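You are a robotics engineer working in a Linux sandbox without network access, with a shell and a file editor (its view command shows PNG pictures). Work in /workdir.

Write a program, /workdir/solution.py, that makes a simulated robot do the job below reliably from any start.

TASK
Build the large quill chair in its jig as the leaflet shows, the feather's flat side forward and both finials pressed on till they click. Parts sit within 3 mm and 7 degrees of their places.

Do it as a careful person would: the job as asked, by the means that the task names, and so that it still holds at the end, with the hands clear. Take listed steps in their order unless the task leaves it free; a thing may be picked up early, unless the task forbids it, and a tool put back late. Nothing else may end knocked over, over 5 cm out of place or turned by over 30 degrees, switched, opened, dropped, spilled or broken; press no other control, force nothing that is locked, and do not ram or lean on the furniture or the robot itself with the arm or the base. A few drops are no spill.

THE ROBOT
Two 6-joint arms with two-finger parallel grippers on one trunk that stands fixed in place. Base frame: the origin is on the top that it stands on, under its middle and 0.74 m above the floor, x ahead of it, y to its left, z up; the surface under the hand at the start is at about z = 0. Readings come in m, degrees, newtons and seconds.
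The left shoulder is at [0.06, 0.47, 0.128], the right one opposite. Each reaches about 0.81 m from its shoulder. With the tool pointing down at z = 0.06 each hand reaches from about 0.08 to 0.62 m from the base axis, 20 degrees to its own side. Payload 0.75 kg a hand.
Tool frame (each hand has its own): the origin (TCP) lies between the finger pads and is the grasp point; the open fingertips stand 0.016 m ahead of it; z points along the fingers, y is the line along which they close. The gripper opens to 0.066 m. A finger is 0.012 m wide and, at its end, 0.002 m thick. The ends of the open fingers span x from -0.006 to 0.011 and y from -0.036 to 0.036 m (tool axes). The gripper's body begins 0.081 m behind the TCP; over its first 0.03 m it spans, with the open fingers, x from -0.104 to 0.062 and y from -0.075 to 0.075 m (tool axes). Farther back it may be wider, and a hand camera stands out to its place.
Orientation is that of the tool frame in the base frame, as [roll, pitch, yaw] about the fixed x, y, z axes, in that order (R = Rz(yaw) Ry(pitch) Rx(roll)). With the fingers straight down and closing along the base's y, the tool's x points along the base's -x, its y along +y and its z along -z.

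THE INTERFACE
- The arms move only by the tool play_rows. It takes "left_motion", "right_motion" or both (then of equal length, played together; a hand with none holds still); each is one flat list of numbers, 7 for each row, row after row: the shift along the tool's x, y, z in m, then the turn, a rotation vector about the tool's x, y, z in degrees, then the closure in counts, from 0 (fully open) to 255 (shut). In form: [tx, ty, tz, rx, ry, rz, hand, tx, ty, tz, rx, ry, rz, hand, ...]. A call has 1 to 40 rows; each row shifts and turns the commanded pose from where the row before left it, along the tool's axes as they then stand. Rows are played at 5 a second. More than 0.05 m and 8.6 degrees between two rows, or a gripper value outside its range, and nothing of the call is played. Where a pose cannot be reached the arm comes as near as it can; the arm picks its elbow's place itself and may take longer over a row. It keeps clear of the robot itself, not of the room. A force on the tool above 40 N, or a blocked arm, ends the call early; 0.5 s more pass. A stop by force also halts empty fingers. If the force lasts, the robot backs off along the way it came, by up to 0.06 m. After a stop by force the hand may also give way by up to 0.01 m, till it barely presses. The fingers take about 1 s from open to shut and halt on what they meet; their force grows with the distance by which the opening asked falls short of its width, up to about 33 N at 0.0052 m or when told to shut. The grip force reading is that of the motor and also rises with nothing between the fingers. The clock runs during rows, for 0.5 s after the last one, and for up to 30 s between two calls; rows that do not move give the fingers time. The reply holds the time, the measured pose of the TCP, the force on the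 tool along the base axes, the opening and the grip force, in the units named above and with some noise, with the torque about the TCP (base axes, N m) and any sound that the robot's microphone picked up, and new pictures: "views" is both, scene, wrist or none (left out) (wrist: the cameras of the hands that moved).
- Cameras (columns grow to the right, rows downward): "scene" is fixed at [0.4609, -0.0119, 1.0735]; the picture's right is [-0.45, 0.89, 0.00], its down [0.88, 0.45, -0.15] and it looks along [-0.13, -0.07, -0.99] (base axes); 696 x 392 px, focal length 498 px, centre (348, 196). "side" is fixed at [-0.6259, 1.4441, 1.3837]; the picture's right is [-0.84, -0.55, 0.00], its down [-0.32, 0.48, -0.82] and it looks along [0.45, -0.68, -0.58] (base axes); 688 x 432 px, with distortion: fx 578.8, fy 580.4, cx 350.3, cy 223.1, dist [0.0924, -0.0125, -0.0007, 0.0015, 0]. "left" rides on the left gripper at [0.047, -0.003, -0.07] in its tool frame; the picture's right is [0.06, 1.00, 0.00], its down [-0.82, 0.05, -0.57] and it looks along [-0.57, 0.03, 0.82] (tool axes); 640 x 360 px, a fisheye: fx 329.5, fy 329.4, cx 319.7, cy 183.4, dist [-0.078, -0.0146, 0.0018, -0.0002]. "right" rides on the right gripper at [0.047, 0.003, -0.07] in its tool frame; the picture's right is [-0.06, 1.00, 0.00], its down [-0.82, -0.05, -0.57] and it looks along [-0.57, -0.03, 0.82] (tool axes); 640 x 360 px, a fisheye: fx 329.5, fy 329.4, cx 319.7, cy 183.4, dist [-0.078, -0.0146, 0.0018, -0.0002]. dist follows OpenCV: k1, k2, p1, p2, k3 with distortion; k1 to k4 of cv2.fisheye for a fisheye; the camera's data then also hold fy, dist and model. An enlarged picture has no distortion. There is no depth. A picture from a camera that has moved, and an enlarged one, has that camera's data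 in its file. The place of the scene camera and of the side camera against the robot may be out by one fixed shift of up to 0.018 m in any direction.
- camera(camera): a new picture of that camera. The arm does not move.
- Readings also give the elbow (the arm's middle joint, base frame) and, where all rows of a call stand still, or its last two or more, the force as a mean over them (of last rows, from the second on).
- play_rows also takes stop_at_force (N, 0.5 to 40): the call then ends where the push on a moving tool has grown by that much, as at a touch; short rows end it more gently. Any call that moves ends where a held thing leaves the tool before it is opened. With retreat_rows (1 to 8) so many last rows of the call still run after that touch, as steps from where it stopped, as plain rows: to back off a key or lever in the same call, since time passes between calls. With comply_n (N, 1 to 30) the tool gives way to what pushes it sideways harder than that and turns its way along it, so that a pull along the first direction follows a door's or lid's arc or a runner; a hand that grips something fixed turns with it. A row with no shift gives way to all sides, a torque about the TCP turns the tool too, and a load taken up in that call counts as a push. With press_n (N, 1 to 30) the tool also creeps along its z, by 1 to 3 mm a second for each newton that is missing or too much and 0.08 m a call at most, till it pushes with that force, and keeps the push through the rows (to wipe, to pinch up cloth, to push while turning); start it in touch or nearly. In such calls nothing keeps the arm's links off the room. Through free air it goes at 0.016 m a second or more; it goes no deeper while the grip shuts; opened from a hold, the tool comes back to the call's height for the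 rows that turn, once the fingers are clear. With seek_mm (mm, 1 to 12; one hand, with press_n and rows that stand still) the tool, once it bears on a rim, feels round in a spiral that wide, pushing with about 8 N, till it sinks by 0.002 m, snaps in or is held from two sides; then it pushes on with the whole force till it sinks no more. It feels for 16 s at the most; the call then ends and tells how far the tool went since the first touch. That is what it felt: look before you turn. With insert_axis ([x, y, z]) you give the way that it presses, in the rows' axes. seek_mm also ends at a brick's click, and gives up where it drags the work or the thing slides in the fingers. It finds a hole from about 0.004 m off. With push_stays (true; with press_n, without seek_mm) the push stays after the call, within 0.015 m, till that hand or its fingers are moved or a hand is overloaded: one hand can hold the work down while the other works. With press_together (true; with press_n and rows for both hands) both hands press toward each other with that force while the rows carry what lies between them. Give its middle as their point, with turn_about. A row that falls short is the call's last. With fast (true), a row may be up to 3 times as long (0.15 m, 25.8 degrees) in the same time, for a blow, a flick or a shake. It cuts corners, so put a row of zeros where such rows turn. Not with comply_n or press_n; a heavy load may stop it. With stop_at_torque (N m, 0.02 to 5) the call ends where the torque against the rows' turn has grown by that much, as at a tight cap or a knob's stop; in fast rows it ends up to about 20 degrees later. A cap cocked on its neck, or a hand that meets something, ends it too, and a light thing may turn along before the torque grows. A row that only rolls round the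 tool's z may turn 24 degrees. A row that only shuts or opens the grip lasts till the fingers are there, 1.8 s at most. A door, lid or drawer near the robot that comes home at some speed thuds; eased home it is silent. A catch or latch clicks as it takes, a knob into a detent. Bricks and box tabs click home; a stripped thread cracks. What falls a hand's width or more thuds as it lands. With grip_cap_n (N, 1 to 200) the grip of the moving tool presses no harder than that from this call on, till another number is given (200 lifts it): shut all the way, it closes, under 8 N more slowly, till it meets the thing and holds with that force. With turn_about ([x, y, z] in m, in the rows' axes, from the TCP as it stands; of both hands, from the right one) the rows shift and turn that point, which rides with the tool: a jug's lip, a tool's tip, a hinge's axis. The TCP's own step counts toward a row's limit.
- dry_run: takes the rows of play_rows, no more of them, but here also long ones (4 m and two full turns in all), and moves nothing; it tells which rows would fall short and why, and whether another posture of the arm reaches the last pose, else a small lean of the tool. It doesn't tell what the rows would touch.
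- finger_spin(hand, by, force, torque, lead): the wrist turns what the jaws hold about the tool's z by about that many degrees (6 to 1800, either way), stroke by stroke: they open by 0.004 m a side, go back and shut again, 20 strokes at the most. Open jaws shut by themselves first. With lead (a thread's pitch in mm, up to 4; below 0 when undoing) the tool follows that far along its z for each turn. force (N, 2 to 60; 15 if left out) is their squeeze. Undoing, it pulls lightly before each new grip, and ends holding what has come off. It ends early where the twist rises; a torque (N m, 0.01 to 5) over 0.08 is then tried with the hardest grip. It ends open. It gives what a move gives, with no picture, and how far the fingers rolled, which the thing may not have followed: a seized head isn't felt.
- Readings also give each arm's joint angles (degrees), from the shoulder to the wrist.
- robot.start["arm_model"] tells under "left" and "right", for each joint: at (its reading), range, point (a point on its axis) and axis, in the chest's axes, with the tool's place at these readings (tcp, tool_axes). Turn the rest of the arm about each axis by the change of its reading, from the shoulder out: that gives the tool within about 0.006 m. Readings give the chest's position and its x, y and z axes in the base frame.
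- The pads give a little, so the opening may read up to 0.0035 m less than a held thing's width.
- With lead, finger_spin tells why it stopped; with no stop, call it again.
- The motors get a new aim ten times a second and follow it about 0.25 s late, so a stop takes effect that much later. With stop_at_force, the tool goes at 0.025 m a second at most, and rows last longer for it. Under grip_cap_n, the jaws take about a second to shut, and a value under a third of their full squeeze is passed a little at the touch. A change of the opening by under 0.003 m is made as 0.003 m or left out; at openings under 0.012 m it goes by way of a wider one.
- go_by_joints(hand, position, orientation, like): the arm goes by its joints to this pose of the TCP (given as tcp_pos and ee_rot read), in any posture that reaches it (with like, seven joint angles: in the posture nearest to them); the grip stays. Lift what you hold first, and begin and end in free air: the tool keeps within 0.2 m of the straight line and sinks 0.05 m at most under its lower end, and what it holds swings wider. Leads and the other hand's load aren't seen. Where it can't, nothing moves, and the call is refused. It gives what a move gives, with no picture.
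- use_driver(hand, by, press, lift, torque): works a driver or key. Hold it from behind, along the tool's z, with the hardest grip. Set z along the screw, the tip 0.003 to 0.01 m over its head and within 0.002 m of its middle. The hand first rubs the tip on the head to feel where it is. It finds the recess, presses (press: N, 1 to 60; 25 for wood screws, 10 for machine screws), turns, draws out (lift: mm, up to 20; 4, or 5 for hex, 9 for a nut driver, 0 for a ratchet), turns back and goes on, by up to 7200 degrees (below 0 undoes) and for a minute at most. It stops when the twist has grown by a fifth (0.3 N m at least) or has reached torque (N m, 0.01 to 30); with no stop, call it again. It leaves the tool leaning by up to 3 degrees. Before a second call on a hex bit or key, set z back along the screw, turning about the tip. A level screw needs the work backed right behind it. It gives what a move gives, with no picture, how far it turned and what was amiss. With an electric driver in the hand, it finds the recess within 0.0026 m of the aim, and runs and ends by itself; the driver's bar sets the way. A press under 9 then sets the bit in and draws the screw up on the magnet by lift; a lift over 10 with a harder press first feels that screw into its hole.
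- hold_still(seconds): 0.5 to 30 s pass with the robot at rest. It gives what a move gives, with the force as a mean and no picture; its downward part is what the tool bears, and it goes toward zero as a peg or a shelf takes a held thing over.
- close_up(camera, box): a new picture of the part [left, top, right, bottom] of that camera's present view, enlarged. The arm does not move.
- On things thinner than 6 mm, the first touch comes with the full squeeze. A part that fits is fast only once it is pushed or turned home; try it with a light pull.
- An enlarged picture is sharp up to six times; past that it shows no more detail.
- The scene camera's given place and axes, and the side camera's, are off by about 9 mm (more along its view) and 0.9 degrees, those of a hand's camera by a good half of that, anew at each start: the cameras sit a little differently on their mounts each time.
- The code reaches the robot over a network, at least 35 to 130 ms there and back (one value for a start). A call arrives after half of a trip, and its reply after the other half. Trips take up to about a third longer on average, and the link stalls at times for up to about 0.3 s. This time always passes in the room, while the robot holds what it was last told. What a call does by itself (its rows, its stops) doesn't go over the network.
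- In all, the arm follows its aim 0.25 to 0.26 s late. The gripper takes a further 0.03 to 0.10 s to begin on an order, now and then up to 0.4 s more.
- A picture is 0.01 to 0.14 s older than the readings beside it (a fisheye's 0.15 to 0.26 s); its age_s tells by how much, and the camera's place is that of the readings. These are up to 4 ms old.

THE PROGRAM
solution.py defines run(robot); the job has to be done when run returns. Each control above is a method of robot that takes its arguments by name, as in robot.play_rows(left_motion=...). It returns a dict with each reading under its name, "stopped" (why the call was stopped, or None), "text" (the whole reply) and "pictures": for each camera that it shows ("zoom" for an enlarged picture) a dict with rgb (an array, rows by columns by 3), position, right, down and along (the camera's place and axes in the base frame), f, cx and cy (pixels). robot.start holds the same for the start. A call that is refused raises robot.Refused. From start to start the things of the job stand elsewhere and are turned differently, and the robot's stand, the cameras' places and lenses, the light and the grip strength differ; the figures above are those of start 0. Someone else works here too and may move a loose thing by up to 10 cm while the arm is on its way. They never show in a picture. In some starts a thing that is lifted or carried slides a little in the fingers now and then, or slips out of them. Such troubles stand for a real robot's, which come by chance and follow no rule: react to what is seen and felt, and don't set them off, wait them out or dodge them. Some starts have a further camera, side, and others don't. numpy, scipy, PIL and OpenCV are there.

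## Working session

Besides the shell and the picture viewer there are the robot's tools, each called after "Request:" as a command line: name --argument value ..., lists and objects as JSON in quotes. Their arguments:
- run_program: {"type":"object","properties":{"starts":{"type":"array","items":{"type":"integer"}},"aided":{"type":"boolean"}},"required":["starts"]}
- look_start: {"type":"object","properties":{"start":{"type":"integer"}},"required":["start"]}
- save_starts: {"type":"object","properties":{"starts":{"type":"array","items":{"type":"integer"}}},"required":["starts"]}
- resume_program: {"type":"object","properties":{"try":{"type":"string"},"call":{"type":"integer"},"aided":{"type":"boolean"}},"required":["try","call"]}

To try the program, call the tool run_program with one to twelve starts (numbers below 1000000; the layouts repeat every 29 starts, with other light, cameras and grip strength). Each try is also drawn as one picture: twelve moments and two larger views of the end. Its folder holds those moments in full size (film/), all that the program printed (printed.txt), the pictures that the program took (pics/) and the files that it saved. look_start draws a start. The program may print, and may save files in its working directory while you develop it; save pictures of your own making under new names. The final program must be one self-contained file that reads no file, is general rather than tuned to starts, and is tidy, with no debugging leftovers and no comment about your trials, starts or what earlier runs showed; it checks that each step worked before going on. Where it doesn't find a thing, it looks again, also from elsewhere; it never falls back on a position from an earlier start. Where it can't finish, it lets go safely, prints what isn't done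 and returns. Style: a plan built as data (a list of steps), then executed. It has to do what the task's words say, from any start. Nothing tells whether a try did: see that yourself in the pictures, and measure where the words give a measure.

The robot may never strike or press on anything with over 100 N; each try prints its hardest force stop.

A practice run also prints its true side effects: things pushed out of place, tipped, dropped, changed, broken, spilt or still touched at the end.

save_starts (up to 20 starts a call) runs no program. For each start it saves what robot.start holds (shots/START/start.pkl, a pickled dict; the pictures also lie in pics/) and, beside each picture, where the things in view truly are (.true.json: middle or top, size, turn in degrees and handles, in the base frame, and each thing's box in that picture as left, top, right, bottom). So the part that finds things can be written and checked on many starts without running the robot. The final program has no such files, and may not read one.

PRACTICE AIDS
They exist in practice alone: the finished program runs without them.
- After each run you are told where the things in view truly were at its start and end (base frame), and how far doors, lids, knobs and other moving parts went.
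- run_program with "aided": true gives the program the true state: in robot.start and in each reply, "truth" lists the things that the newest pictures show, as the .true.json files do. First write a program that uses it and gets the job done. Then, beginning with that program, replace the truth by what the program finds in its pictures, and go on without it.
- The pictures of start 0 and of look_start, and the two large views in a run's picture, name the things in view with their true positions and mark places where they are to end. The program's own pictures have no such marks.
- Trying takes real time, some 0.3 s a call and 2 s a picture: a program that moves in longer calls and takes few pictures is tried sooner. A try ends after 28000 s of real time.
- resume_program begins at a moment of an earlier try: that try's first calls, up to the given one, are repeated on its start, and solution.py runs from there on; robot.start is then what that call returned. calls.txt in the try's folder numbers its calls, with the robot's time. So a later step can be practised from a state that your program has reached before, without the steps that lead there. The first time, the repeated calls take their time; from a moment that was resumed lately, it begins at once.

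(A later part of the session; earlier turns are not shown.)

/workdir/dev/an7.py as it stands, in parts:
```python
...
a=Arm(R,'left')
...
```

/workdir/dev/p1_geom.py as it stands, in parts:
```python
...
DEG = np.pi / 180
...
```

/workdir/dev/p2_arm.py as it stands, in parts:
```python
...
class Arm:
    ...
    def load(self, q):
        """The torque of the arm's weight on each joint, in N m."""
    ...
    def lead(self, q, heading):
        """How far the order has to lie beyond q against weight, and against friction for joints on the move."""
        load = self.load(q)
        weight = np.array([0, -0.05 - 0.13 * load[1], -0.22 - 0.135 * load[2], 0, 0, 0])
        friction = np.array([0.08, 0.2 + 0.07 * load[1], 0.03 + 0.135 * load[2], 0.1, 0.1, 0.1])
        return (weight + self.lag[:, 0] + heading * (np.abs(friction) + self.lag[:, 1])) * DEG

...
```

```bash
cd /workdir/dev; cat p6_job.py p7_plan.py; cat dbg.py build.sh; cat exp4.py; cat an7.py; cat ed.py devlib.py vs.py; cat ../tab.txt | head -40
```

```text
# ---------------------------------------------------------------- handling parts

PAD = np.array([2.8, 0, 8])
Grasp = collections.namedtuple("Grasp", "arm hold width twin short")
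Grasp.__doc__ = "An arm, its tool's pose in the part's frame, the width, the goal's twin, and how far short of home it lets go."


def lifted(place, height):
    return pose((0, 0, height)) @ place


def backed(tool, distance):
    return tool @ pose((0, 0, -distance))


class Builder(Bench):
    """Finds, takes, fits and checks the parts."""

    def __init__(self, robot):
        super().__init__(robot)
        self.done = {"jig": self.jig}

    # ------------------------------------------------------------ finding

    def leaf_through(self, part, album):
        """The places at which the pictures seem to show a part, the likeliest first."""
        ground, found = self.ground(part), []
        for arm, view in album:
            found.append(self.spot(arm, [view], part, ground))
            if found[-1][0] > 0.8:
                break
        return [place for score, place in sorted(found, key=lambda f: -f[0]) if score > 0.42]

    def inspect(self, arm, views, part):
        """Make sure of a loose part's pose from close by; False if it is not about there."""
        ground = self.ground(part)
        ground = ground[np.linalg.norm((ground - part.centre())[:, :2], axis=1) < 22]
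        score, place = self.spot(arm, views, part, ground)
        if score > 0.5:
            self.measure(arm, views, part, [place], self.lying_doubt(part))
        return score > 0.5

    def view_closely(self, part):
        """Bring a camera near a part's believed place and look at it."""
        at = part.centre()
        for arm in sorted(self.arms, key=lambda a: norm(apply(a.stand, a.shoulder) - at)):
            if not arm.held and self.gaze(arm, at, 125 + 1.2 * part.radius):
                return arm, self.look(arm, [(at, part.radius + 12)], [part])
        raise Trouble(f"no camera gets near the {part.name}")

    def find(self, part):
        """Find a loose part: at its believed place, in the last pictures, or by looking round again."""
        def places():
            if part.pose is not None:
                yield part.pose
            part.pose = None
            yield from self.leaf_through(part, self.album[-1:])[:1]
            for shift in (0, 1):
                self.album = []
                for arm in self.arms:
                    self.scan(arm, shift)
                yield from self.leaf_through(part, self.album)[:3]

        for place in places():
            part.pose, part.cov = place, self.lying_doubt(part)
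            arm, views = self.view_closely(part)
            if self.inspect(arm, views, part):
                return
            self.album.append((arm, views[0]))
            part.pose = None
        raise Trouble(f"the {part.name} is not to be found")

    # ------------------------------------------------------------ choosing a grasp

    def seating(self, step, height):
        """The part's level pose when its underside is at that height of what it goes on."""
        at = np.array([apply(self.done[name].pose, (x, y, height)) for name, x, y in step.onto])
        own, middle = np.array(step.own, float), at.mean(0)
        yaw = wrap(yaw_of(self.done[step.onto[0][0]].pose), np.pi)
        if len(own) > 1:
            yaw = np.angle(np.sum((at - middle)[:, :2] @ (1, 1j) * (own @ (1, -1j))))
        return flat(*middle, yaw)

    def choose(self, part, mouth, home):
        """The best way to take a part and bring it by way of the mouth to its home."""
        def cost(arm, tool):
            q = arm.solve(inv(arm.stand) @ tool)
            return strain(q) if arm.allows(q) else np.inf

        def best_twins(arm, place, hold, more):
            costs = np.array([cost(arm, t @ hold) + more(t @ hold) for t in part.twins(place)])
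            return [(costs[k], k) for k in np.argsort(costs)[:7] if costs[k] < 14]

        @functools.lru_cache(None)
        def taking(k, twin):
            arm, hold, width = holds[k]
            tool = part.twins(part.pose)[twin] @ hold
            opening = min(66, width + 12)
            if any(arm.reach(t) is None for t in (tool, backed(tool, 35), lifted(tool, 30))):
                return np.inf
            room = min(self.clearance(arm, backed(tool, back), opening) - back / 15 for back in (0, 10, 22, 35))
            room = min(room, self.clearance(arm, tool, width, ignore=[part]))
            return np.inf if room < 0 else 2 * np.exp(-room / 2)

        @functools.lru_cache(None)
        def fitting(k, twin):
            arm, hold, width = holds[k]
            top, bottom = (part.twins(place)[twin] @ hold for place in (mouth, home))
            depth = norm(top[:3, 3] - bottom[:3, 3])
            for short in np.arange(0, max(0.6 * depth, 3) if depth > 30 or part.name == "pad" else 1, 2 + depth // 25):
                tool = lifted(bottom, short)
                if any(arm.reach(t) is None for t in (tool, backed(tool, 35), lifted(top, 20))):
                    continue
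                room = min(self.clearance(arm, t, min(66, width + 8), ignore=[part])
                           for t in (tool, lifted(tool, (depth - short) / 2), lifted(top, 10), backed(tool, 15), backed(tool, 35)))
                if room > 0.5:
                    return 3 * np.exp(-room / 3) + short / 15, short
            return np.inf, 0

        holds, options = [], []
        for arm, (point, angle, width, leans) in itertools.product(self.arms, part.handles):
            for lean in leans:
                hold = pointing(point, angle * DEG, lean * DEG)
                picks = best_twins(arm, part.pose, hold, lambda t: 30 * t[2, 1] ** 2)
                places = best_twins(arm, mouth, hold, lambda t: 0) if picks else []
                for deep in (8, 6, 4) if part.turns < 24 or part.name == "finial" else (8,):
                    shifted = hold @ pose(-PAD - (0, 0, 8 - deep))
                    foot = apply(inv(shifted @ arm.eye), (0, 0, 0))
                    blind = max(0, np.arctan2(abs(foot[1]), foot[2]) / DEG - 24) / 3 if part.turns == 24 else 0
                    holds.append((arm, shifted, width))
                    base = 0.25 * (8 - deep) + blind + (lean / 45) ** 2
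                    options += [(base + a + 1.5 * b, len(holds) - 1, i, j) for a, i in picks for b, j in places]
        best = (np.inf,)
        for base, k, i, j in sorted(options):
            if base > best[0]:
                break
            if taking(k, i) < np.inf:
                best = min(best, (base + taking(k, i) + fitting(k, j)[0], k, i, j))
        if best[0] == np.inf:
            return None
        _, k, i, j = best
        part.pose = part.twins(part.pose)[i]
        spin = carry(flat(0, 0, 0, -2 * np.pi * i / part.turns))
        part.cov = spin @ part.cov @ spin.T
        return Grasp(*holds[k], j, fitting(k, j)[1])

    # ------------------------------------------------------------ taking

    def grip_doubt(self, hold, shift, turn):
        """The covariance of a part's pose from deviations along and about the gripping pads' axes."""
        j = carry(hold @ pose(PAD))
        return j @ spread(shift, turn) @ j.T

    def take(self, part, grasp):
        arm, hold = grasp.arm, grasp.hold
        self.make_way(arm)
        arm.grip(min(66, grasp.width + 14))
        self.travel(arm, arm.reach(backed(part.pose @ hold, 35)))
        views = self.look(arm, [(part.centre(), part.radius)], [part])
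        if self.measure(arm, views, part, [part.pose], part.cov + spread((0.5, 0.5, 0.1), 1), wide=True) < 0.45:
            raise Trouble(f"the {part.name} is not where it was")
        if part.turns == 24:
            hold = self.respin(part, hold, arm.tool())
        tool = part.pose @ hold
        arm.glide(backed(tool, 8), 12)
        arm.trim(tool, PAD)
        for _ in range(3):
            miss = apply(inv(arm.tool()) @ tool, PAD) - PAD
            if abs(miss[1]) < 0.7 and norm(miss) < 1.5:
                break
            arm.trim(tool, PAD)
        arm.grip(0)
        arm.play([arm.order] * 2)
        if not -5 < arm.width - grasp.width < 2.5:
            raise Trouble(f"the fingers close to {arm.width:.0f} mm on the {part.name}")
        views = self.look(arm, [(part.centre(), part.radius)], [part], touching=True)
        tool = views[0].pose @ inv(arm.eye)
        off = to_twist(inv(tool @ pose(PAD)) @ part.pose @ hold @ pose(PAD)) * (0, 1, 0, 1, 0, 1)
        squared = tool @ pose(PAD) @ from_twist(-off) @ inv(tool @ pose(PAD)) @ part.pose
        self.measure(arm, views, part, [squared], self.grip_doubt(hold, (0.4, 1, 0.4), (1, 0.6, 1)), wide=True)
        part.anchor = part.pose = inv(views[0].pose) @ part.pose
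        part.rides, arm.held = True, part
        arm.glide(lifted(arm.tool(), 30), 8, free=False)

    def respin(self, part, hold, tool):
        """Turn a round part's frame about its axis so that the hold is as like the tool's pose as it can be."""
        m = hold[:3, :3] @ tool[:3, :3].T @ part.pose[:3, :3]
        part.pose = part.pose @ flat(0, 0, 0, np.arctan2(m[0, 1] - m[1, 0], m[0, 0] + m[1, 1]))
        return hold

    def check_hold(self, arm, views):
        """Measure how the held part sits in the fingers."""
        part = arm.held
        pad = inv(arm.eye) @ pose(PAD)
        slides = np.arange(-10, 10.1, 1.0)
        moves = pad @ from_twists(grid(slides, [0], slides, [0], np.arange(-20, 21, 2) * DEG, [0])) @ inv(pad)
        part.pose = part.anchor
        starts = self.likely(arm, views[0], part, moves, 2)
        hold = inv(arm.eye @ part.anchor)
        share = self.measure(arm, views, part, starts, self.grip_doubt(hold, (0.5, 0.5, 0.5), (0.7, 1.5, 0.7)))
        if np.abs(apply(part.pose, part.hull) - apply(part.anchor, part.hull)).max() > 2.5:
            part.anchor = part.pose
        if arm.width < 3 or share < 0.3:
            raise Trouble(f"the {part.name} is not seen in the fingers")

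    # ------------------------------------------------------------ fitting

    def fit_in(self, step, part, grasp):
        arm = grasp.arm

        def tool_at(height, above=0.0):
            return lifted(part.twins(self.seating(step, height))[grasp.twin], above) @ inv(arm.eye @ part.pose)

        def spots():
            return [(self.seating(step, step.mouth)[:3, 3], 18 + np.abs(step.own).max())]

        def miss():
            return (arm.camera() @ part.pose)[:3, 3] - self.seating(step, step.mouth)[:3, 3]

        self.travel(arm, arm.reach(tool_at(step.mouth, 20)))
        self.check_hold(arm, self.look(arm, spots()))
        for attempt in range(5):
            arm.glide(tool_at(step.mouth, 7), 8)
            self.check_hold(arm, self.look(arm, spots()))
            foot = (arm.eye @ part.pose)[:3, 3]
            for above in (4, 2, 1.2, 0.8):
                arm.trim(tool_at(step.mouth, above), foot)
                if above < 3 and norm(miss()[:2]) < 0.5:
                    break
            arm.trim(tool_at(step.mouth - 5), foot, 3, free=False)
            views = self.look(arm, spots(), touching=True)
            self.check_hold(arm, views)
            sunk = (self.seating(step, step.mouth) - views[0].pose @ part.pose)[2, 3]
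            if sunk > 2.8:
                break
            arm.glide(tool_at(step.mouth, 12), 8, free=False)
        else:
            raise Trouble(f"the {part.name} does not go in")
        arm.glide(tool_at(step.home + grasp.short, -1.0), 5, free=False)
        arm.grip(min(66, grasp.width + 8))
        arm.play([arm.order])
        part.pose = part.twins(self.seating(step, step.home))[grasp.twin]
        part.rides, arm.held = False, None
        arm.glide(backed(arm.tool(), 35), 10, free=False)

    def check_fit(self, arm, step, part):
        """Look how a released part sits; returns how far it is above its home."""
        for other in self.done.values():
            other.cov = other.cov + spread((0.3, 0.3, 0.05), (0.7, 0.7, 0.3) if other.turns == 24 else (0.2, 0.2, 0.5))
        home = part.pose
        views = self.look(arm, [(part.centre(), part.radius)], [part])
        moves = from_twists(grid([0], [0], np.arange(-6, step.mouth - step.home + 3, 0.7), [0], [0], [0]))
        starts = self.likely(arm, views[0], part, moves, 1.5)
        share = self.measure(arm, views, part, starts, spread((0.3, 0.3, 2), 1.5))
        if share < 0.4:
            raise Trouble(f"the {part.name} is not seen in its place")
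        return part.pose[2, 3] - home[2, 3]

    def build(self, step):
        part = next(p for p in self.parts if p.name == step.kind and not p.built)
        if part.name not in ("leg", "post", "feather"):
            self.find(part)
        grasp = self.choose(part, self.seating(step, step.mouth), self.seating(step, step.home))
        if grasp is None:
            raise Trouble(f"no way to take the {part.name}")
        self.take(part, grasp)
        self.fit_in(step, part, grasp)
        self.check_fit(grasp.arm, step, part)
        part.built, self.done[step.name] = True, part

    def take_stock(self):
        self.survey()
        for part in self.parts:
            if part.pose is None:
                found = self.leaf_through(part, self.album)
                if found:
                    part.pose, part.cov = found[0], self.lying_doubt(part)


# ---------------------------------------------------------------- the plan

# A step: the kind of part, the points of the finished things that it goes on, its own matching points,
# and the heights in those things' frames at which its underside first meets them and at which it is home.
Step = collections.namedtuple("Step", "name kind onto own mouth home")
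LEGS = ["rear right leg", "front right leg", "rear left leg", "front left leg"]
POSTS = ["left post", "right post"]
ON_LEGS, ON_POSTS = ([(name, 0, 0) for name in names] for names in (LEGS, POSTS))
PLAN = [
    *[Step(name, "leg", [("jig", *hole)], [(0, 0)], 26, 8) for name, hole in zip(LEGS, LEG_HOLES)],
    Step("stretcher", "stretcher", ON_LEGS, LEG_HOLES, 87, 35),
    Step("seat", "seat", ON_LEGS, LEG_HOLES, 87, 78),
    Step("pad", "pad", [("seat", 0, 0)], [(0, 0)], 10, 4),
    *[Step(name, "post", [("seat", *hole)], [(0, 0)], 10, 1) for name, hole in zip(POSTS, POST_HOLES)],
    Step("back rail", "rail", ON_POSTS, [(0, 36), (0, -36)], 133, 28),
    Step("feather", "feather", [("back rail", 0, 0)], [(0, 0)], 9, 0),
    Step("crest", "crest", ON_POSTS, [(0, 36), (0, -36)], 133, 113),
    *[Step(name.replace("post", "finial"), "finial", [(name, 0, 0)], [(0, 0)], 133, 125) for name in POSTS],
]


def run(robot):
    builder = Builder(robot)
    builder.take_stock()
    for step in PLAN:
        builder.build(step)


# ======== development hook (not part of the final program)
import pickle, time, traceback, sys, os
np.set_printoptions(precision=1, suppress=True, linewidth=220)
LOG = open('log.txt', 'a', buffering=1)
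class Proxy:
    def __init__(s, r, n=0): s.r, s.n, s.start, s.Refused, s.t = r, n, r.start, r.Refused, 0
    def __getattr__(s, k):
        def f(**a):
            s.n += 1; o = getattr(s.r, k)(**a); s.t = o.get('t', s.t)
            snd = [l for l in o['text'].split('\n') if 'sound' in l.lower() or 'click' in l.lower() or 'thud' in l.lower()]
            if snd or o.get('stopped'): log('   !!', o.get('stopped'), snd)
            return o
        return f
P = None; NPIC = [0]
def log(*a): print(*[f'{x:.2f}' if isinstance(x, float) else x for x in a], file=LOG)
def tw(a, b): return to_twist(inv(a) @ b) * [1, 1, 1, 57.3, 57.3, 57.3]
def dump(b, arm, views, tag):
    NPIC[0] += 1; ims = [cv2.resize(draw(v, b.in_sight(v, arm)), (480, 480), interpolation=cv2.INTER_AREA) for v in views]
    cv2.putText(ims[0], f'{NPIC[0]} {tag}', (3, 15), 0, .5, (0, 255, 255), 1); cv2.imwrite(f'v{NPIC[0]:03d}.jpg', np.hstack(ims)); return f'v{NPIC[0]}'
def hook(cls, name, after):
    f = getattr(cls, name)
    def g(*a, **k):
        t = time.process_time()
        try: r = f(*a, **k)
        except Trouble as e: log('   trouble in', name, e); raise
        after(r, time.process_time() - t, *a, **k); return r
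    setattr(cls, name, g)
def _reg(r, t, b, arm, views, doubted=(), touching=False):
    u = [x for x in b.in_sight(views[0], arm) if x not in doubted and not x.rides]
    d = (views[0].pose @ inv(arm.eye))[:3, 3] - b.before[:3, 3]
    if len(arm.sights) > 6 or not r: log(f'  look#{P.n}', arm.hand[0], 'ok' if r else 'FAIL', 'T' * touching, f'{sum(x.matched for x in u):.0f}/{sum(x.seen for x in u)}', 'd', d, *[f'{x.name}:{x.share():.1f}' for x in u if x.seen > 25 and x.share() < .5], '' if r else dump(b, arm, views, 'fail'))
_r = Bench.register
def reg(b, arm, *a, **k): b.before = arm.tool(); return _r(b, arm, *a, **k)
Bench.register = reg; hook(Bench, 'register', _reg)
def _meas(r, t, b, arm, views, part, starts, cov, wide=False):
    who = sys._getframe(2).f_code.co_name
    if who == 'judge': return
    W = views[0].pose @ part.pose if part.rides else part.pose
    log('   meas', who, part.name, f'{r:.2f}/{part.seen}', 'd', tw(starts[0], part.pose), 'at', W[:3, 3], 'ax', W[:2, 2] * 57.3, f'yaw {yaw_of(W) / DEG:.1f}', dump(b, arm, views, who))
hook(Bench, 'measure', _meas)
def _trim(r, t, arm, goal, point, *a, **k):
    log('    trim', apply(arm.tool(), point) - apply(goal, point), tw(goal, arm.tool())[3:], 'F', np.array(arm.reply[arm.hand + '_wrist_force']))
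hook(Arm, 'trim', _trim)
hook(Arm, 'grip', lambda r, t, arm, o, **k: log('    grip', o, 'width', arm.width))
def _choose(g, t, b, part, mouth, home):
    if g is None: return log(' choose none')
    a, c = part.pose @ g.hold, part.twins(home)[g.twin] @ g.hold
    hd = lambda T: f'head {np.arctan2(T[1, 1], T[0, 1]) / DEG - 90:.0f} lean {np.arcsin(-T[2, 0]) / DEG:.0f} q {(g.arm.solve(inv(g.arm.stand) @ T) / DEG).round()}'
    log(' choose', g.arm.hand, apply(g.hold, PAD), hd(a), '->', hd(c), 'short', g.short, f'{t:.0f}s')
hook(Builder, 'choose', _choose)
def save(b, name):
    album, b.album, b.robot = b.album, [], None
    for a in b.arms: a.robot = None
    _K(open(f'state_{name}.pkl', 'wb')).dump((b, P.n, NPIC[0]))
    b.album, b.robot = album, P
    for a in b.arms: a.robot = P
class _K(pickle.Pickler):
    def persistent_id(s, o): return o.__name__ if isinstance(o, type) and o.__name__ in ('Builder', 'Arm', 'Part', 'Body', 'Shape', 'View', 'Step', 'Grasp') else None
class _U(pickle.Unpickler):
    def persistent_load(s, n): return globals()[n]
_build = Builder.build
def build(b, step):
    k = PLAN.index(step); save(b, k); log(f'== {k} {step.name} call {P.n} t {P.t:.0f} cpu {time.process_time():.0f}')
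    if k > LAST: raise SystemExit
    return _build(b, step)
Builder.build = build
_run = run
def run(robot):
    global P
    P = Proxy(robot)
    try:
        if RESUME:
            b, P.n, NPIC[0] = _U(open(RESUME, 'rb')).load(); b.robot = P
            for a in b.arms: a.robot = P
            for step in PLAN[int(RESUME.split('_')[-1][:-4]):]: b.build(step)
        else: _run(P)
    except SystemExit: pass
    except Exception: log(traceback.format_exc()); print(traceback.format_exc()[-300:])
    log('end call', P.n, 't', P.t, 'cpu', time.process_time())
#!/bin/bash
# build.sh LAST [RUN STEP]
cd /workdir/dev; R=None; [ -n "$2" ] && R="'/workdir/runs/$2/state_$3.pkl'" && grep "^== $3 " ../runs/$2/log.txt
(cat p[1-9]*.py; echo; echo "LAST, RESUME = $1, $R"; cat draw.py dbg.py) > ../solution.py; python -m py_compile ../solution.py
import pickle
def run(robot):
    arm=Arm(robot,'left'); out=[]; rng=np.random.default_rng(1)
    for q0 in (np.array([-64,38,50,3,65,-7.])*DEG, np.array([-40,10,100,25,42,-10.])*DEG):
        arm.jump(q0) if arm.order is None else arm.follow([q0])
        arm.play([q0]*4); T=arm.chain(q0)[0]; p=np.zeros(3); r=rot(Z,q0[0])
        for k in range(45):
            p=p+r@rng.uniform(-1,1,3)*1.5 if k%3==2 else r@(rng.uniform(-1,1,3)*[4,5,14])
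            o=arm.solve(pose(p)@T)
            for n in range(3):
                arm.play([o]); out.append((arm.reply['t'],o,arm.q,arm.reply['left_joint angles'],arm.reply['left_wrist_force']))
    pickle.dump(out,open('steps.pkl','wb'))
from devlib import *
from scipy.optimize import least_squares
D=pickle.load(open('../runs/020_start0/steps.pkl','rb')); O=np.array([d[1] for d in D])/DEG; Q=np.array([d[2] for d in D])/DEG; J=np.array([d[3] for d in D])[:,[0,1,3,4,5,6]]*[-1,1,1,-1,1,-1]; n=len(D)//2
Q=(Q+J)/2
class R: start=pickle.load(open('../shots/0/start.pkl','rb'))
a=Arm(R,'left')
def jac(q):
    T,ax,pv=a.chain(q*DEG); return np.vstack([np.cross(ax,T[:3,3]-pv).T/1000,ax.T])
def sim(o,q,M,g,f,c,tau):
    # one-step-ahead over each order (3 calls), vectorised
    x=q[2:-1:3].copy(); oo=o[3::3]; op=o[2:-1:3]; out=[]
    for k in range(24):
        w=np.clip((k-1.0)/2,0,1); od=op+(oo-op)*w
        u=od+(x-od)@M.T+g-x
        x=x+np.sign(u)*np.maximum(np.abs(u)-f,0)*tau+c*.1*np.clip(u/f,-1,1)
        if k%8==7: out.append(x)
    return np.stack(out,1).reshape(-1,6)-q[3:]
for h in (0,1):
    o,q=O[h*n:(h+1)*n],Q[h*n:(h+1)*n]; Jm=jac(q.mean(0)); p0=np.r_[0,1.3,.7,0,.1,0,.15,1,.4,.1,.1,.1,[.02]*6,.5]
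    def run(Mf,x0):
        r=least_squares(lambda p:sim(o,q,Mf(p[19:]),p[:6],np.abs(p[6:12]),p[12:18],p[18]).ravel(),np.r_[p0,x0],loss='soft_l1',f_scale=.1); return r.x,r.fun.reshape(-1,6).std(0)
    p,s=run(lambda x:np.zeros((6,6)),[]); print('none',s,p[:6],p[6:12],p[12:19])
def sub(f,*pairs):
    f='/workdir/dev/'+f; s=open(f).read()
    for a,b in pairs:
        assert s.count(a)==1,(f,a,s.count(a)); s=s.replace(a,b)
    open(f,'w').write(s)
def between(f,a,b,new):
    f='/workdir/dev/'+f; s=open(f).read(); assert s.count(a)==1,(a,s.count(a)); i=s.index(a); j=s.index(b,i) if b else len(s)
    open(f,'w').write(s[:i]+new+s[j:])
import json,glob,pickle,os,sys,time
for _f in sorted(glob.glob('/workdir/dev/p[0-9]*.py')): exec(compile(open(_f).read(),_f,'exec'))
np.set_printoptions(precision=2,suppress=True,linewidth=200)
def loadpic(f):
    c=json.load(open(f[:-3]+'json')); c['rgb']=cv2.imread(f)[...,::-1].copy(); return c
exec(open('/workdir/dev/draw.py').read())
def sheet(ims,n,name='m'):
    ims=list(ims)+[ims[0]*0]*(-len(ims)%n)
    cv2.imwrite(f'/workdir/pics/{name}.png',np.vstack([np.hstack(ims[i:i+n]) for i in range(0,len(ims),n)]))
import sys,cv2,numpy as np,glob
r=glob.glob('/workdir/runs/'+sys.argv[1]+'*')[0]; ims=[]
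for n in sys.argv[2:]:
    im=cv2.imread(f'{r}/v{int(n.rstrip("wz")):03d}.jpg'); L=[im[:,i:i+480] for i in range(0,im.shape[1],480)]
    ims+=L[:1] if n[-1]=='w' else L[-1:] if n[-1]=='z' else L
n=min(len(ims),4 if len(ims)>6 else 3 if len(ims)!=4 else 2); ims+=[ims[0]*0]*(-len(ims)%n); im=np.vstack([np.hstack(ims[i:i+n]) for i in range(0,len(ims),n)])
if n==4: im=cv2.resize(im,None,fx=.75,fy=.75,interpolation=cv2.INTER_AREA)
cv2.imwrite('/workdir/pics/m.png',im)
0 [('weighted chair jig', [0.325, -0.08, 0.023], -90.0), ('chair job board', [0.36, -0.08, 0.014], -90.0)] ['side'] set()
1 [('weighted chair jig', [0.325, -0.13, 0.023], -90.0), ('chair job board', [0.36, -0.13, 0.014], -90.0)] ['side'] set()
2 [('weighted chair jig', [0.325, 0.02, 0.023], -90.0), ('chair job board', [0.36, 0.02, 0.014], -90.0)] ['side'] set()
3 [('weighted chair jig', [0.325, -0.08, 0.023], -90.0), ('chair job board', [0.36, -0.08, 0.014], -90.0)] ['side'] set()
4 [('weighted chair jig', [0.325, 0.02, 0.023], -90.0), ('chair job board', [0.36, 0.02, 0.014], -90.0)] ['side'] set()
5 [('weighted chair jig', [0.325, -0.13, 0.023], -90.0), ('chair job board', [0.36, -0.13, 0.014], -90.0)] ['side'] set()
6 [('weighted chair jig', [0.325, 0.02, 0.023], -90.0), ('chair job board', [0.36, 0.02, 0.014], -90.0)] ['side'] set()
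7 [('weighted chair jig', [0.325, 0.02, 0.023], -90.0), ('chair job board', [0.36, 0.02, 0.014], -90.0)] ['side'] set()
8 [('weighted chair jig', [0.325, 0.02, 0.023], -90.0), ('chair job board', [0.36, 0.02, 0.014], -90.0)] ['side'] set()
9 [('weighted chair jig', [0.325, 0.02, 0.023], -90.0), ('chair job board', [0.36, 0.02, 0.014], -90.0)] ['side'] set()
10 [('weighted chair jig', [0.325, 0.02, 0.023], -90.0), ('chair job board', [0.36, 0.02, 0.014], -90.0)] ['side'] set()
11 [('weighted chair jig', [0.325, -0.13, 0.023], -90.0)] ['side'] {'teal t-shirt'}
12 [('weighted chair jig', [0.325, 0.02, 0.023], -90.0), ('chair job board', [0.36, 0.02, 0.014], -90.0)] ['side'] set()
13 [('weighted chair jig', [0.325, 0.02, 0.023], -90.0), ('chair job board', [0.36, 0.02, 0.014], -90.0)] ['side'] set()
14 [('weighted chair jig', [0.325, 0.02, 0.023], -90.0), ('chair job board', [0.36, 0.02, 0.014], -90.0)] ['side'] set()
15 [('weighted chair jig', [0.325, -0.13, 0.023], -90.0), ('chair job board', [0.36, -0.13, 0.014], -90.0)] ['side'] set()
16 [('weighted chair jig', [0.325, 0.02, 0.023], -90.0), ('chair job board', [0.36, 0.02, 0.014], -90.0)] ['side'] set()
17 [('weighted chair jig', [0.325, 0.02, 0.023], -90.0), ('chair job board', [0.36, 0.02, 0.014], -90.0)] ['side'] set()
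18 [('weighted chair jig', [0.325, 0.02, 0.023], -90.0), ('chair job board', [0.36, 0.02, 0.014], -90.0)] ['side'] set()
19 [('weighted chair jig', [0.325, -0.13, 0.023], -90.0)] ['side'] {'teal t-shirt'}
20 [('weighted chair jig', [0.325, 0.02, 0.023], -90.0), ('chair job board', [0.36, 0.02, 0.014], -90.0)] ['side'] set()
21 [('weighted chair jig', [0.325, -0.13, 0.023], -90.0)] ['side'] {'teal t-shirt'}
22 [('weighted chair jig', [0.325, -0.08, 0.023], -90.0), ('chair job board', [0.36, -0.08, 0.014], -90.0)] ['side'] set()
23 [('weighted chair jig', [0.325, 0.02, 0.023], -90.0), ('chair job board', [0.36, 0.02, 0.014], -90.0)] ['side'] set()
24 [('weighted chair jig', [0.325, 0.02, 0.023], -90.0), ('chair job board', [0.36, 0.02, 0.014], -90.0)] ['side'] set()
25 [('weighted chair jig', [0.325, 0.02, 0.023], -90.0), ('chair job board', [0.36, 0.02, 0.014], -90.0)] ['side'] set()
26 [('weighted chair jig', [0.325, -0.13, 0.023], -90.0), ('chair job board', [0.36, -0.13, 0.014], -90.0)] ['side'] set()
27 [('weighted chair jig', [0.325, 0.02, 0.023], -90.0), ('chair job board', [0.36, 0.02, 0.014], -90.0)] ['side'] set()
28 [('weighted chair jig', [0.325, 0.02, 0.023], -90.0), ('chair job board', [0.36, 0.02, 0.014], -90.0)] ['side'] set()
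29 [('weighted chair jig', [0.325, -0.08, 0.023], -90.0), ('chair job board', [0.36, -0.08, 0.014], -90.0)] ['side'] set()
30 [('weighted chair jig', [0.325, -0.13, 0.023], -90.0)] ['side'] {'teal t-shirt'}
31 [('weighted chair jig', [0.325, 0.02, 0.023], -90.0), ('chair job board', [0.36, 0.02, 0.014], -90.0)] ['side'] set()
32 [('weighted chair jig', [0.325, -0.08, 0.023], -90.0), ('chair job board', [0.36, -0.08, 0.014], -90.0)] ['side'] set()
58 [('weighted chair jig', [0.325, -0.08, 0.023], -90.0), ('chair job board', [0.36, -0.08, 0.014], -90.0)] ['side'] set()
== swan quill leg
0 [130 156  54] y-90 t0 z[10 97] | [130 204  54] y-90 t0 z[10 97] | [130 252  54] y-90 t0 z[10 97] | [130 300  54] y-90 t0 z[10 97]
1 [130 156  54] y-90 t0 z[10 97] | [130 204  54] y-90 t0 z[10 97] | [130 252  54] y-90 t0 z[10 97] | [130 300  54] y-90 t0 z[10 97]
2 [130 156  54] y-90 t0 z[10 97] | [130 204  54] y-90 t0 z[10 97] | [130 252  54] y-90 t0 z[10 97] | [130 300  54] y-90 t0 z[10 97]
3 [130 156  54] y-90 t0 z[10 97] | [130 204  54] y-90 t0 z[10 97] | [130 252  54] y-90 t0 z[10 97] | [130 300  54] y-90 t0 z[10 97]
4 [130 156  54] y-90 t0 z[10 97] | [130 204  54] y-90 t0 z[10 97] | [130 252  54] y-90 t0 z[10 97] | [130 300  54] y-90 t0 z[10 97]
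```

View /workdir/start0/pics/000_scene.png

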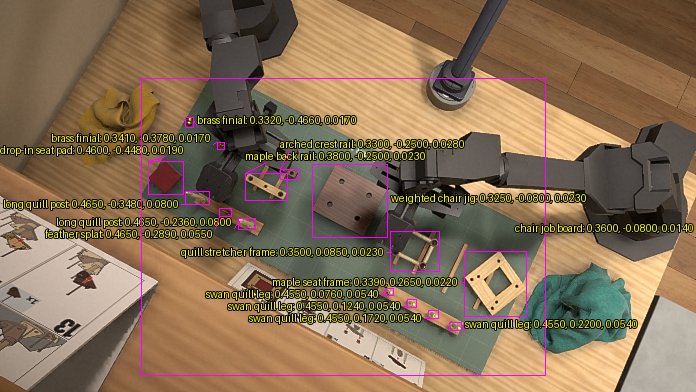

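```bash
cd /workdir; ls pics runs; cat runs/017*/log.txt; python - <<'E'
import json
d=json.load(open('shots/0/pics/000_scene.true.json')) if __import__('os').path.exists('shots/0/pics/000_scene.true.json') else None
print(json.dumps(d)[:3500])
E
```

```text
pics:
a.png
b.png
leaf.png
m.png

runs:
002_start1
004_start11
005_start11
006_start11
007_start0
008_start0
008_start29
008_start3
009_start0
010_start0
011_start29
011_start32
012_start0
012_start1
012_start7
013_start1
013_start13
013_start16
013_start18
013_start2
013_start24
013_start26
013_start5
014_start0
015_start0
016_start0
017_start0
018_start0
019_start0
020_start0
== 0 rear right leg call 37 t 88 cpu 45
 choose left [ 0.  0. 49.] head -30 lean 25 q [-34.  11. 112.   5.  32. -10.] -> head -60 lean 25 q [-64.  49.  45.   3.  61.  -7.] short 0.00 0s
    grip 23 width 23.20
  look#42 l ok  802/852 d [-0.6 -0.2  0.2] 
   meas take leg 0.77/322 d [ 0.   0.   0.   0.2 -0.1  0. ] at [ 95.1 300.   10.1] ax [-0.1 -0.1] yaw -30.0 v1
    trim [-1.1 -0.2 -1. ] [-0.1  1.   0.2] F [-2.5  1.2 -2.6]
    grip 0 width 7.80
  look#48 l ok T 572/600 d [ 0.4 -0.7  0.5] 
   meas take leg 0.89/278 d [0.2 0.4 0.5 0.5 0.1 0. ] at [ 95.2 299.8  10.7] ax [-0.3 -0.6] yaw -30.0 v2
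  look#52 l ok  730/799 d [-0.3 -0.5  1.1] 
   meas check_hold leg 0.91/316 d [ 0.  -0.2  0.1 -0.2 -0.2  0. ] at [-10.7 -34.9  61.4] ax [0.1 0.7] yaw -60.5 v3
  look#55 l ok  565/631 d [-0.1 -0.7  0.3] 
   meas check_hold leg 0.89/320 d [-0.  -0.2  0.2 -0.3 -0.2  0. ] at [ -7.5 -31.8  37.6] ax [ 0.2 -0.3] yaw -59.9 v4
    trim [ 1.6 -0.8  2.7] [-0.  -0.3 -0. ] F [  5.9 -12.1   2.8]
    trim [ 1.  -0.5  6.4] [ 0.1 -0.2  0.1] F [ 0.2 -1.9  1.5]
    trim [ 0.2  1.  -8.1] [-0.1  0.8  0.2] F [ 12.  -20.6   0.9]
    trim [-0.8  3.  -3.1] [-0.2  0.8  0.2] F [-4.3  9.1 -5.2]
    trim [-1.3  0.3  5.3] [0.1 0.6 0.2] F [-6.9 11.6 -2.2]
  look#62 l ok T 557/600 d [-0.4 -1.   0.6] 
   meas check_hold leg 0.92/315 d [ 0.8 -0.2  0.2 -0.3 -1.2  0. ] at [ -9.2 -33.6  36.8] ax [-0.2  0.4] yaw -60.2 v5
  look#66 l ok  557/691 d [-0.  -0.8 -0.3] 
   meas check_hold leg 0.92/312 d [ 0.8 -0.3  0.2 -0.3 -1.2  0. ] at [ -9.2 -33.9  45.7] ax [0.1 0.1] yaw -60.0 v6
    trim [ 0.1 -0.7  0.3] [0.1 0.5 0.2] F [-8.3 14.8 -4.3]
    trim [-0.3  0.1 -3. ] [0.  0.9 0.2] F [-0.7  0.9 -0.4]
    trim [ 1.  -2.6  4.5] [0.1 0.2 0.3] F [  9.8 -18.5   5.9]
  look#71 l ok T 569/631 d [-0.5 -0.4  1.1] 
   meas check_hold leg 0.90/331 d [ 0.8 -0.3  0.2 -0.4 -1.2  0. ] at [ -7.3 -35.3  36.2] ax [0.  0.1] yaw -59.9 v7
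  look#75 l ok  425/640 d [-0.2 -0.8  2.1] jig:0.5 
   meas check_hold leg 0.91/311 d [ 0.8 -0.3  0.2 -0.4 -1.2  0. ] at [ -8.2 -33.3  40.5] ax [-0.   0.3] yaw -59.9 v8
    trim [-1.   2.2 -0.8] [-0.   0.4 -0. ] F [-5.5 12.3 -5.5]
    trim [ 0.7 -1.3  3.6] [ 0.1 -0.4 -0. ] F [  8.3 -15.    4.2]
    trim [-0.2  0.8  1.4] [-0.   0.3 -0.1] F [-7.2 15.9 -3.9]
    trim [0.4 0.1 5.6] [-0.  0.  0.] F [-10.2  21.1  -4. ]
    trim [ 2.1 -3.3  4.7] [-0.1 -0.2  0.1] F [  7.9 -15.1   8.3]
  look#82 l ok T 572/626 d [-0.5 -0.4 -0.6] 
   meas check_hold leg 0.89/353 d [-2.  -0.3  0.3 -0.4  2.1 -0. ] at [ -7.8 -33.3  35.2] ax [ 1.4 -2.8] yaw -60.0 v9
  look#86 l ok  568/615 d [-0.3 -0.6 -0.5] 
   meas check_hold leg 0.91/338 d [-2.  -0.3  0.3 -0.4  2.2 -0. ] at [ -9.  -31.7  35.9] ax [ 0.4 -0.6] yaw -60.2 v10
    trim [-0.3  0.4  0.9] [0.1 0.3 0.2] F [-2.7  4.6 -2.3]
    trim [-0.3  0.5 -0.1] [0.2 0.6 0.3] F [  4.7 -10.1   1.2]
    trim [-0.   0.2 -1.8] [0.2 0.7 0.3] F [-1.9  5.  -2.4]
    trim [ 0.4 -0.9  4.1] [0.2 0.6 0.3] F [ 4.7 -9.2  1.6]
  look#92 l ok T 591/647 d [-0.2 -0.9  0.7] 
   meas check_hold leg 0.90/355 d [-2.2 -0.4  0.3 -0.4  2.3 -0. ] at [ -7.8 -34.   35.7] ax [ 0.3 -0.5] yaw -60.1 v11
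  look#96 l ok  543/670 d [-0.2 -1.2  0.9] 
   meas check_hold leg 0.91/332 d [-2.2 -0.4  0.3 -0.4  2.4 -0. ] at [ -8.4 -32.9  41.9] ax [ 0.2 -0.1] yaw -60.1 v12
    trim [ 0.4 -0.4  4.9] [0.2 0.1 0. ] F [-8.1 13.8 -2.9]
    trim [ 0.6 -0.8 -1.5] [0.1 0.5 0. ] F [-2.1  4.9 -2.6]
    trim [-0.   0.2 -1.7] [0.1 0.7 0. ] F [-0.6 -0.6 -1.9]
    trim [ 0.5 -0.1  3.4] [ 0.1  0.9 -0. ] F [-1.3  1.7 -2.2]
  look#102 l ok T 554/631 d [-0.2 -0.9  0.5] 
   meas check_hold leg 0.91/364 d [-2.4 -0.3  0.3 -0.4  2.7 -0. ] at [ -8.  -33.1  35.1] ax [ 0.7 -1.1] yaw -60.1 v13
Traceback (most recent call last):
  File "solution.py", line 1659, in run
    else: _run(P)
          ~~~~^^^
  File "solution.py", line 1569, in run
    builder.build(step)
    ~~~~~~~~~~~~~^^^^^^
  File "solution.py", line 1648, in build
    return _build(b, step)
  File "solution.py", line 1531, in build
    self.fit_in(step, part, grasp)
    ~~~~~~~~~~~^^^^^^^^^^^^^^^^^^^
  File "solution.py", line 1502, in fit_in
    raise Trouble(f"the {part.name} does not go in")
<run_path>.Trouble: the leg does not go in

end call 103 t 223.70 cpu 56.45
{"time_s": 0.0, "things": [{"name": "swan quill leg", "centre": [0.455, 0.22, 0.054], "size": [0.014, 0.014, 0.087], "yaw": -90.0, "tilt": 0, "foot_top_z": [0.01, 0.097], "box": [449, 322, 461, 330]}, {"name": "swan quill leg", "centre": [0.455, 0.172, 0.054], "size": [0.014, 0.014, 0.087], "yaw": -90.0, "tilt": 0, "foot_top_z": [0.01, 0.097], "box": [428, 310, 438, 318]}, {"name": "swan quill leg", "centre": [0.455, 0.124, 0.054], "size": [0.014, 0.014, 0.087], "yaw": -90.0, "tilt": 0, "foot_top_z": [0.01, 0.097], "box": [407, 299, 416, 307]}, {"name": "swan quill leg", "centre": [0.455, 0.076, 0.054], "size": [0.014, 0.014, 0.087], "yaw": -90.0, "tilt": 0, "foot_top_z": [0.01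, 0.097], "box": [385, 288, 393, 295]}, {"name": "quill stretcher frame", "centre": [0.35, 0.085, 0.023], "size": [0.082, 0.072, 0.009], "yaw": -90.0, "tilt": 0, "foot_top_z": [0.018, 0.027], "box": [390, 231, 439, 271]}, {"name": "maple seat frame", "centre": [0.339, 0.265, 0.022], "size": [0.096, 0.092, 0.01], "yaw": -117.0, "tilt": 7, "foot_top_z": [0.009, 0.035], "box": [464, 251, 526, 316]}, {"name": "long quill post", "centre": [0.465, -0.236, 0.08], "size": [0.014, 0.014, 0.133], "yaw": -90.0, "tilt": 0, "foot_top_z": [0.013, 0.146], "box": [238, 218, 255, 229]}, {"name": "long quill post", "centre": [0.465, -0.348, 0.08], "size": [0.014, 0.014, 0.133], "yaw": -90.0, "tilt": 0, "foot_top_z": [0.013, 0.146], "box": [185, 191, 209, 204]}, {"name": "maple back rail", "centre": [0.38, -0.25, 0.023], "size": [0.092, 0.016, 0.009], "yaw": -90.0, "tilt": 0, "foot_top_z": [0.018, 0.027], "box": [245, 173, 287, 200]}, {"name": "feather splat", "centre": [0.465, -0.289, 0.055], "size": [0.029, 0.01, 0.083], "yaw": -90.0, "tilt": 0, "foot_top_z": [0.013, 0.096], "box": [219, 208, 231, 216]}, {"name": "arched crest rail", "centre": [0.33, -0.25, 0.028], "size": [0.092, 0.013, 0.021], "yaw": -90.0, "tilt": 0, "foot_top_z": [0.018, 0.039], "box": [280, 169, 298, 179]}, {"name": "drop-in seat pad", "centre": [0.46, -0.448, 0.019], "size": [0.052, 0.052, 0.018], "yaw": 165.0, "tilt": 0, "foot_top_z": [0.01, 0.028], "box": [148, 161, 183, 194]}, {"name": "brass finial", "centre": [0.341, -0.378, 0.017], "size": [0.015, 0.015, 0.02], "yaw": -106.0, "tilt": 86, "foot_top_z": [0.008, 0.027], "box": [217, 142, 224, 149]}, {"name": "brass finial", "centre": [0.332, -0.466, 0.017], "size": [0.015, 0.015, 0.02], "yaw": 129.0, "tilt": 86, "foot_top_z": [0.008, 0.027], "box": [185, 117, 193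, 127]}, {"name": "weighted chair jig", "centre": [0.325, -0.08, 0.023], "size": [0.12, 0.11, 0.026], "yaw": -90.0, "tilt": 0, "foot_top_z": [0.01, 0.036], "box": [312, 164, 387, 237]}, {"name": "chair job board", "centre": [0.36, -0.08, 0.014], "size": [0.8, 0.32, 0.028], "yaw": -90.0, "tilt": 0, "foot_top_z": [0.0, 0.028], "box": [141, 78, 545, 375]}]}
```

```bash
cd /workdir/dev; cat >> an7.py <<'E'
    print('load',a.load(q.mean(0)*DEG),'lead+',a.lead(q.mean(0)*DEG,1)/DEG,'lead-',a.lead(q.mean(0)*DEG,-1)/DEG)
    print('range',(q-o).min(0),(q-o).max(0))
    d=np.diff(q[::3],axis=0); e=(q-o)[3::3]
    for j in range(6): print(j,'up',np.round(np.median(e[d[:,j]>.2,j]),2),np.round(e[d[:,j]>.2,j].std(),2),(d[:,j]>.2).sum(),'dn',np.round(np.median(e[d[:,j]<-.2,j]),2),np.round(e[d[:,j]<-.2,j].std(),2),(d[:,j]<-.2).sum())
E
python an7.py 2>/dev/null
```

```text
none [0.04 0.08 0.27 0.03 0.14 0.04] [-0.04  1.09  0.85 -0.02 -0.1  -0.03] [0.17 0.94 0.42 0.12 0.2  0.17] [0.   0.02 0.1  0.   0.02 0.   0.41]
load [ 0.    9.01  4.03 -0.04  0.32 -0.  ] lead+ [ 0.08 -0.39 -0.19  0.1   0.1   0.1 ] lead- [-0.08 -2.05 -1.34 -0.1  -0.1  -0.1 ]
range [-0.32 -0.07 -0.21 -0.21 -0.68 -0.38] [0.22 2.26 1.94 0.16 0.45 0.25]
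0 up -0.22 0.03 4 dn 0.08 0.06 5
1 up 0.17 0.09 5 dn 1.99 0.1 4
2 up 0.51 0.26 16 dn 1.2 0.4 19
3 up nan nan 0 dn nan nan 0
4 up -0.31 0.17 18 dn 0.14 0.14 15
5 up -0.21 0.06 5 dn 0.15 0.06 5
none [0.06 0.08 0.12 0.06 0.1  0.1 ] [-0.05  0.83  0.56 -0.19  0.19  0.07] [0.19 0.81 0.56 0.2  0.32 0.19] [0.01 0.03 0.08 0.04 0.08 0.02 0.95]
load [ 0.    6.25  3.79 -0.2   0.28 -0.  ] lead+ [ 0.08 -0.23 -0.19  0.1   0.1   0.1 ] lead- [-0.08 -1.5  -1.27 -0.1  -0.1  -0.1 ]
range [-0.36 -0.06 -0.16 -0.51 -0.23 -0.31] [0.26 1.73 1.26 0.16 0.69 0.48]
0 up -0.15 0.07 5 dn 0.11 0.1 7
1 up 0.03 0.15 5 dn 1.64 0.09 2
2 up 0.1 0.15 13 dn 1.04 0.13 12
3 up -0.37 0.05 11 dn -0.01 0.06 12
4 up -0.07 0.11 16 dn 0.42 0.16 12
5 up -0.11 0.07 15 dn 0.27 0.12 15
```

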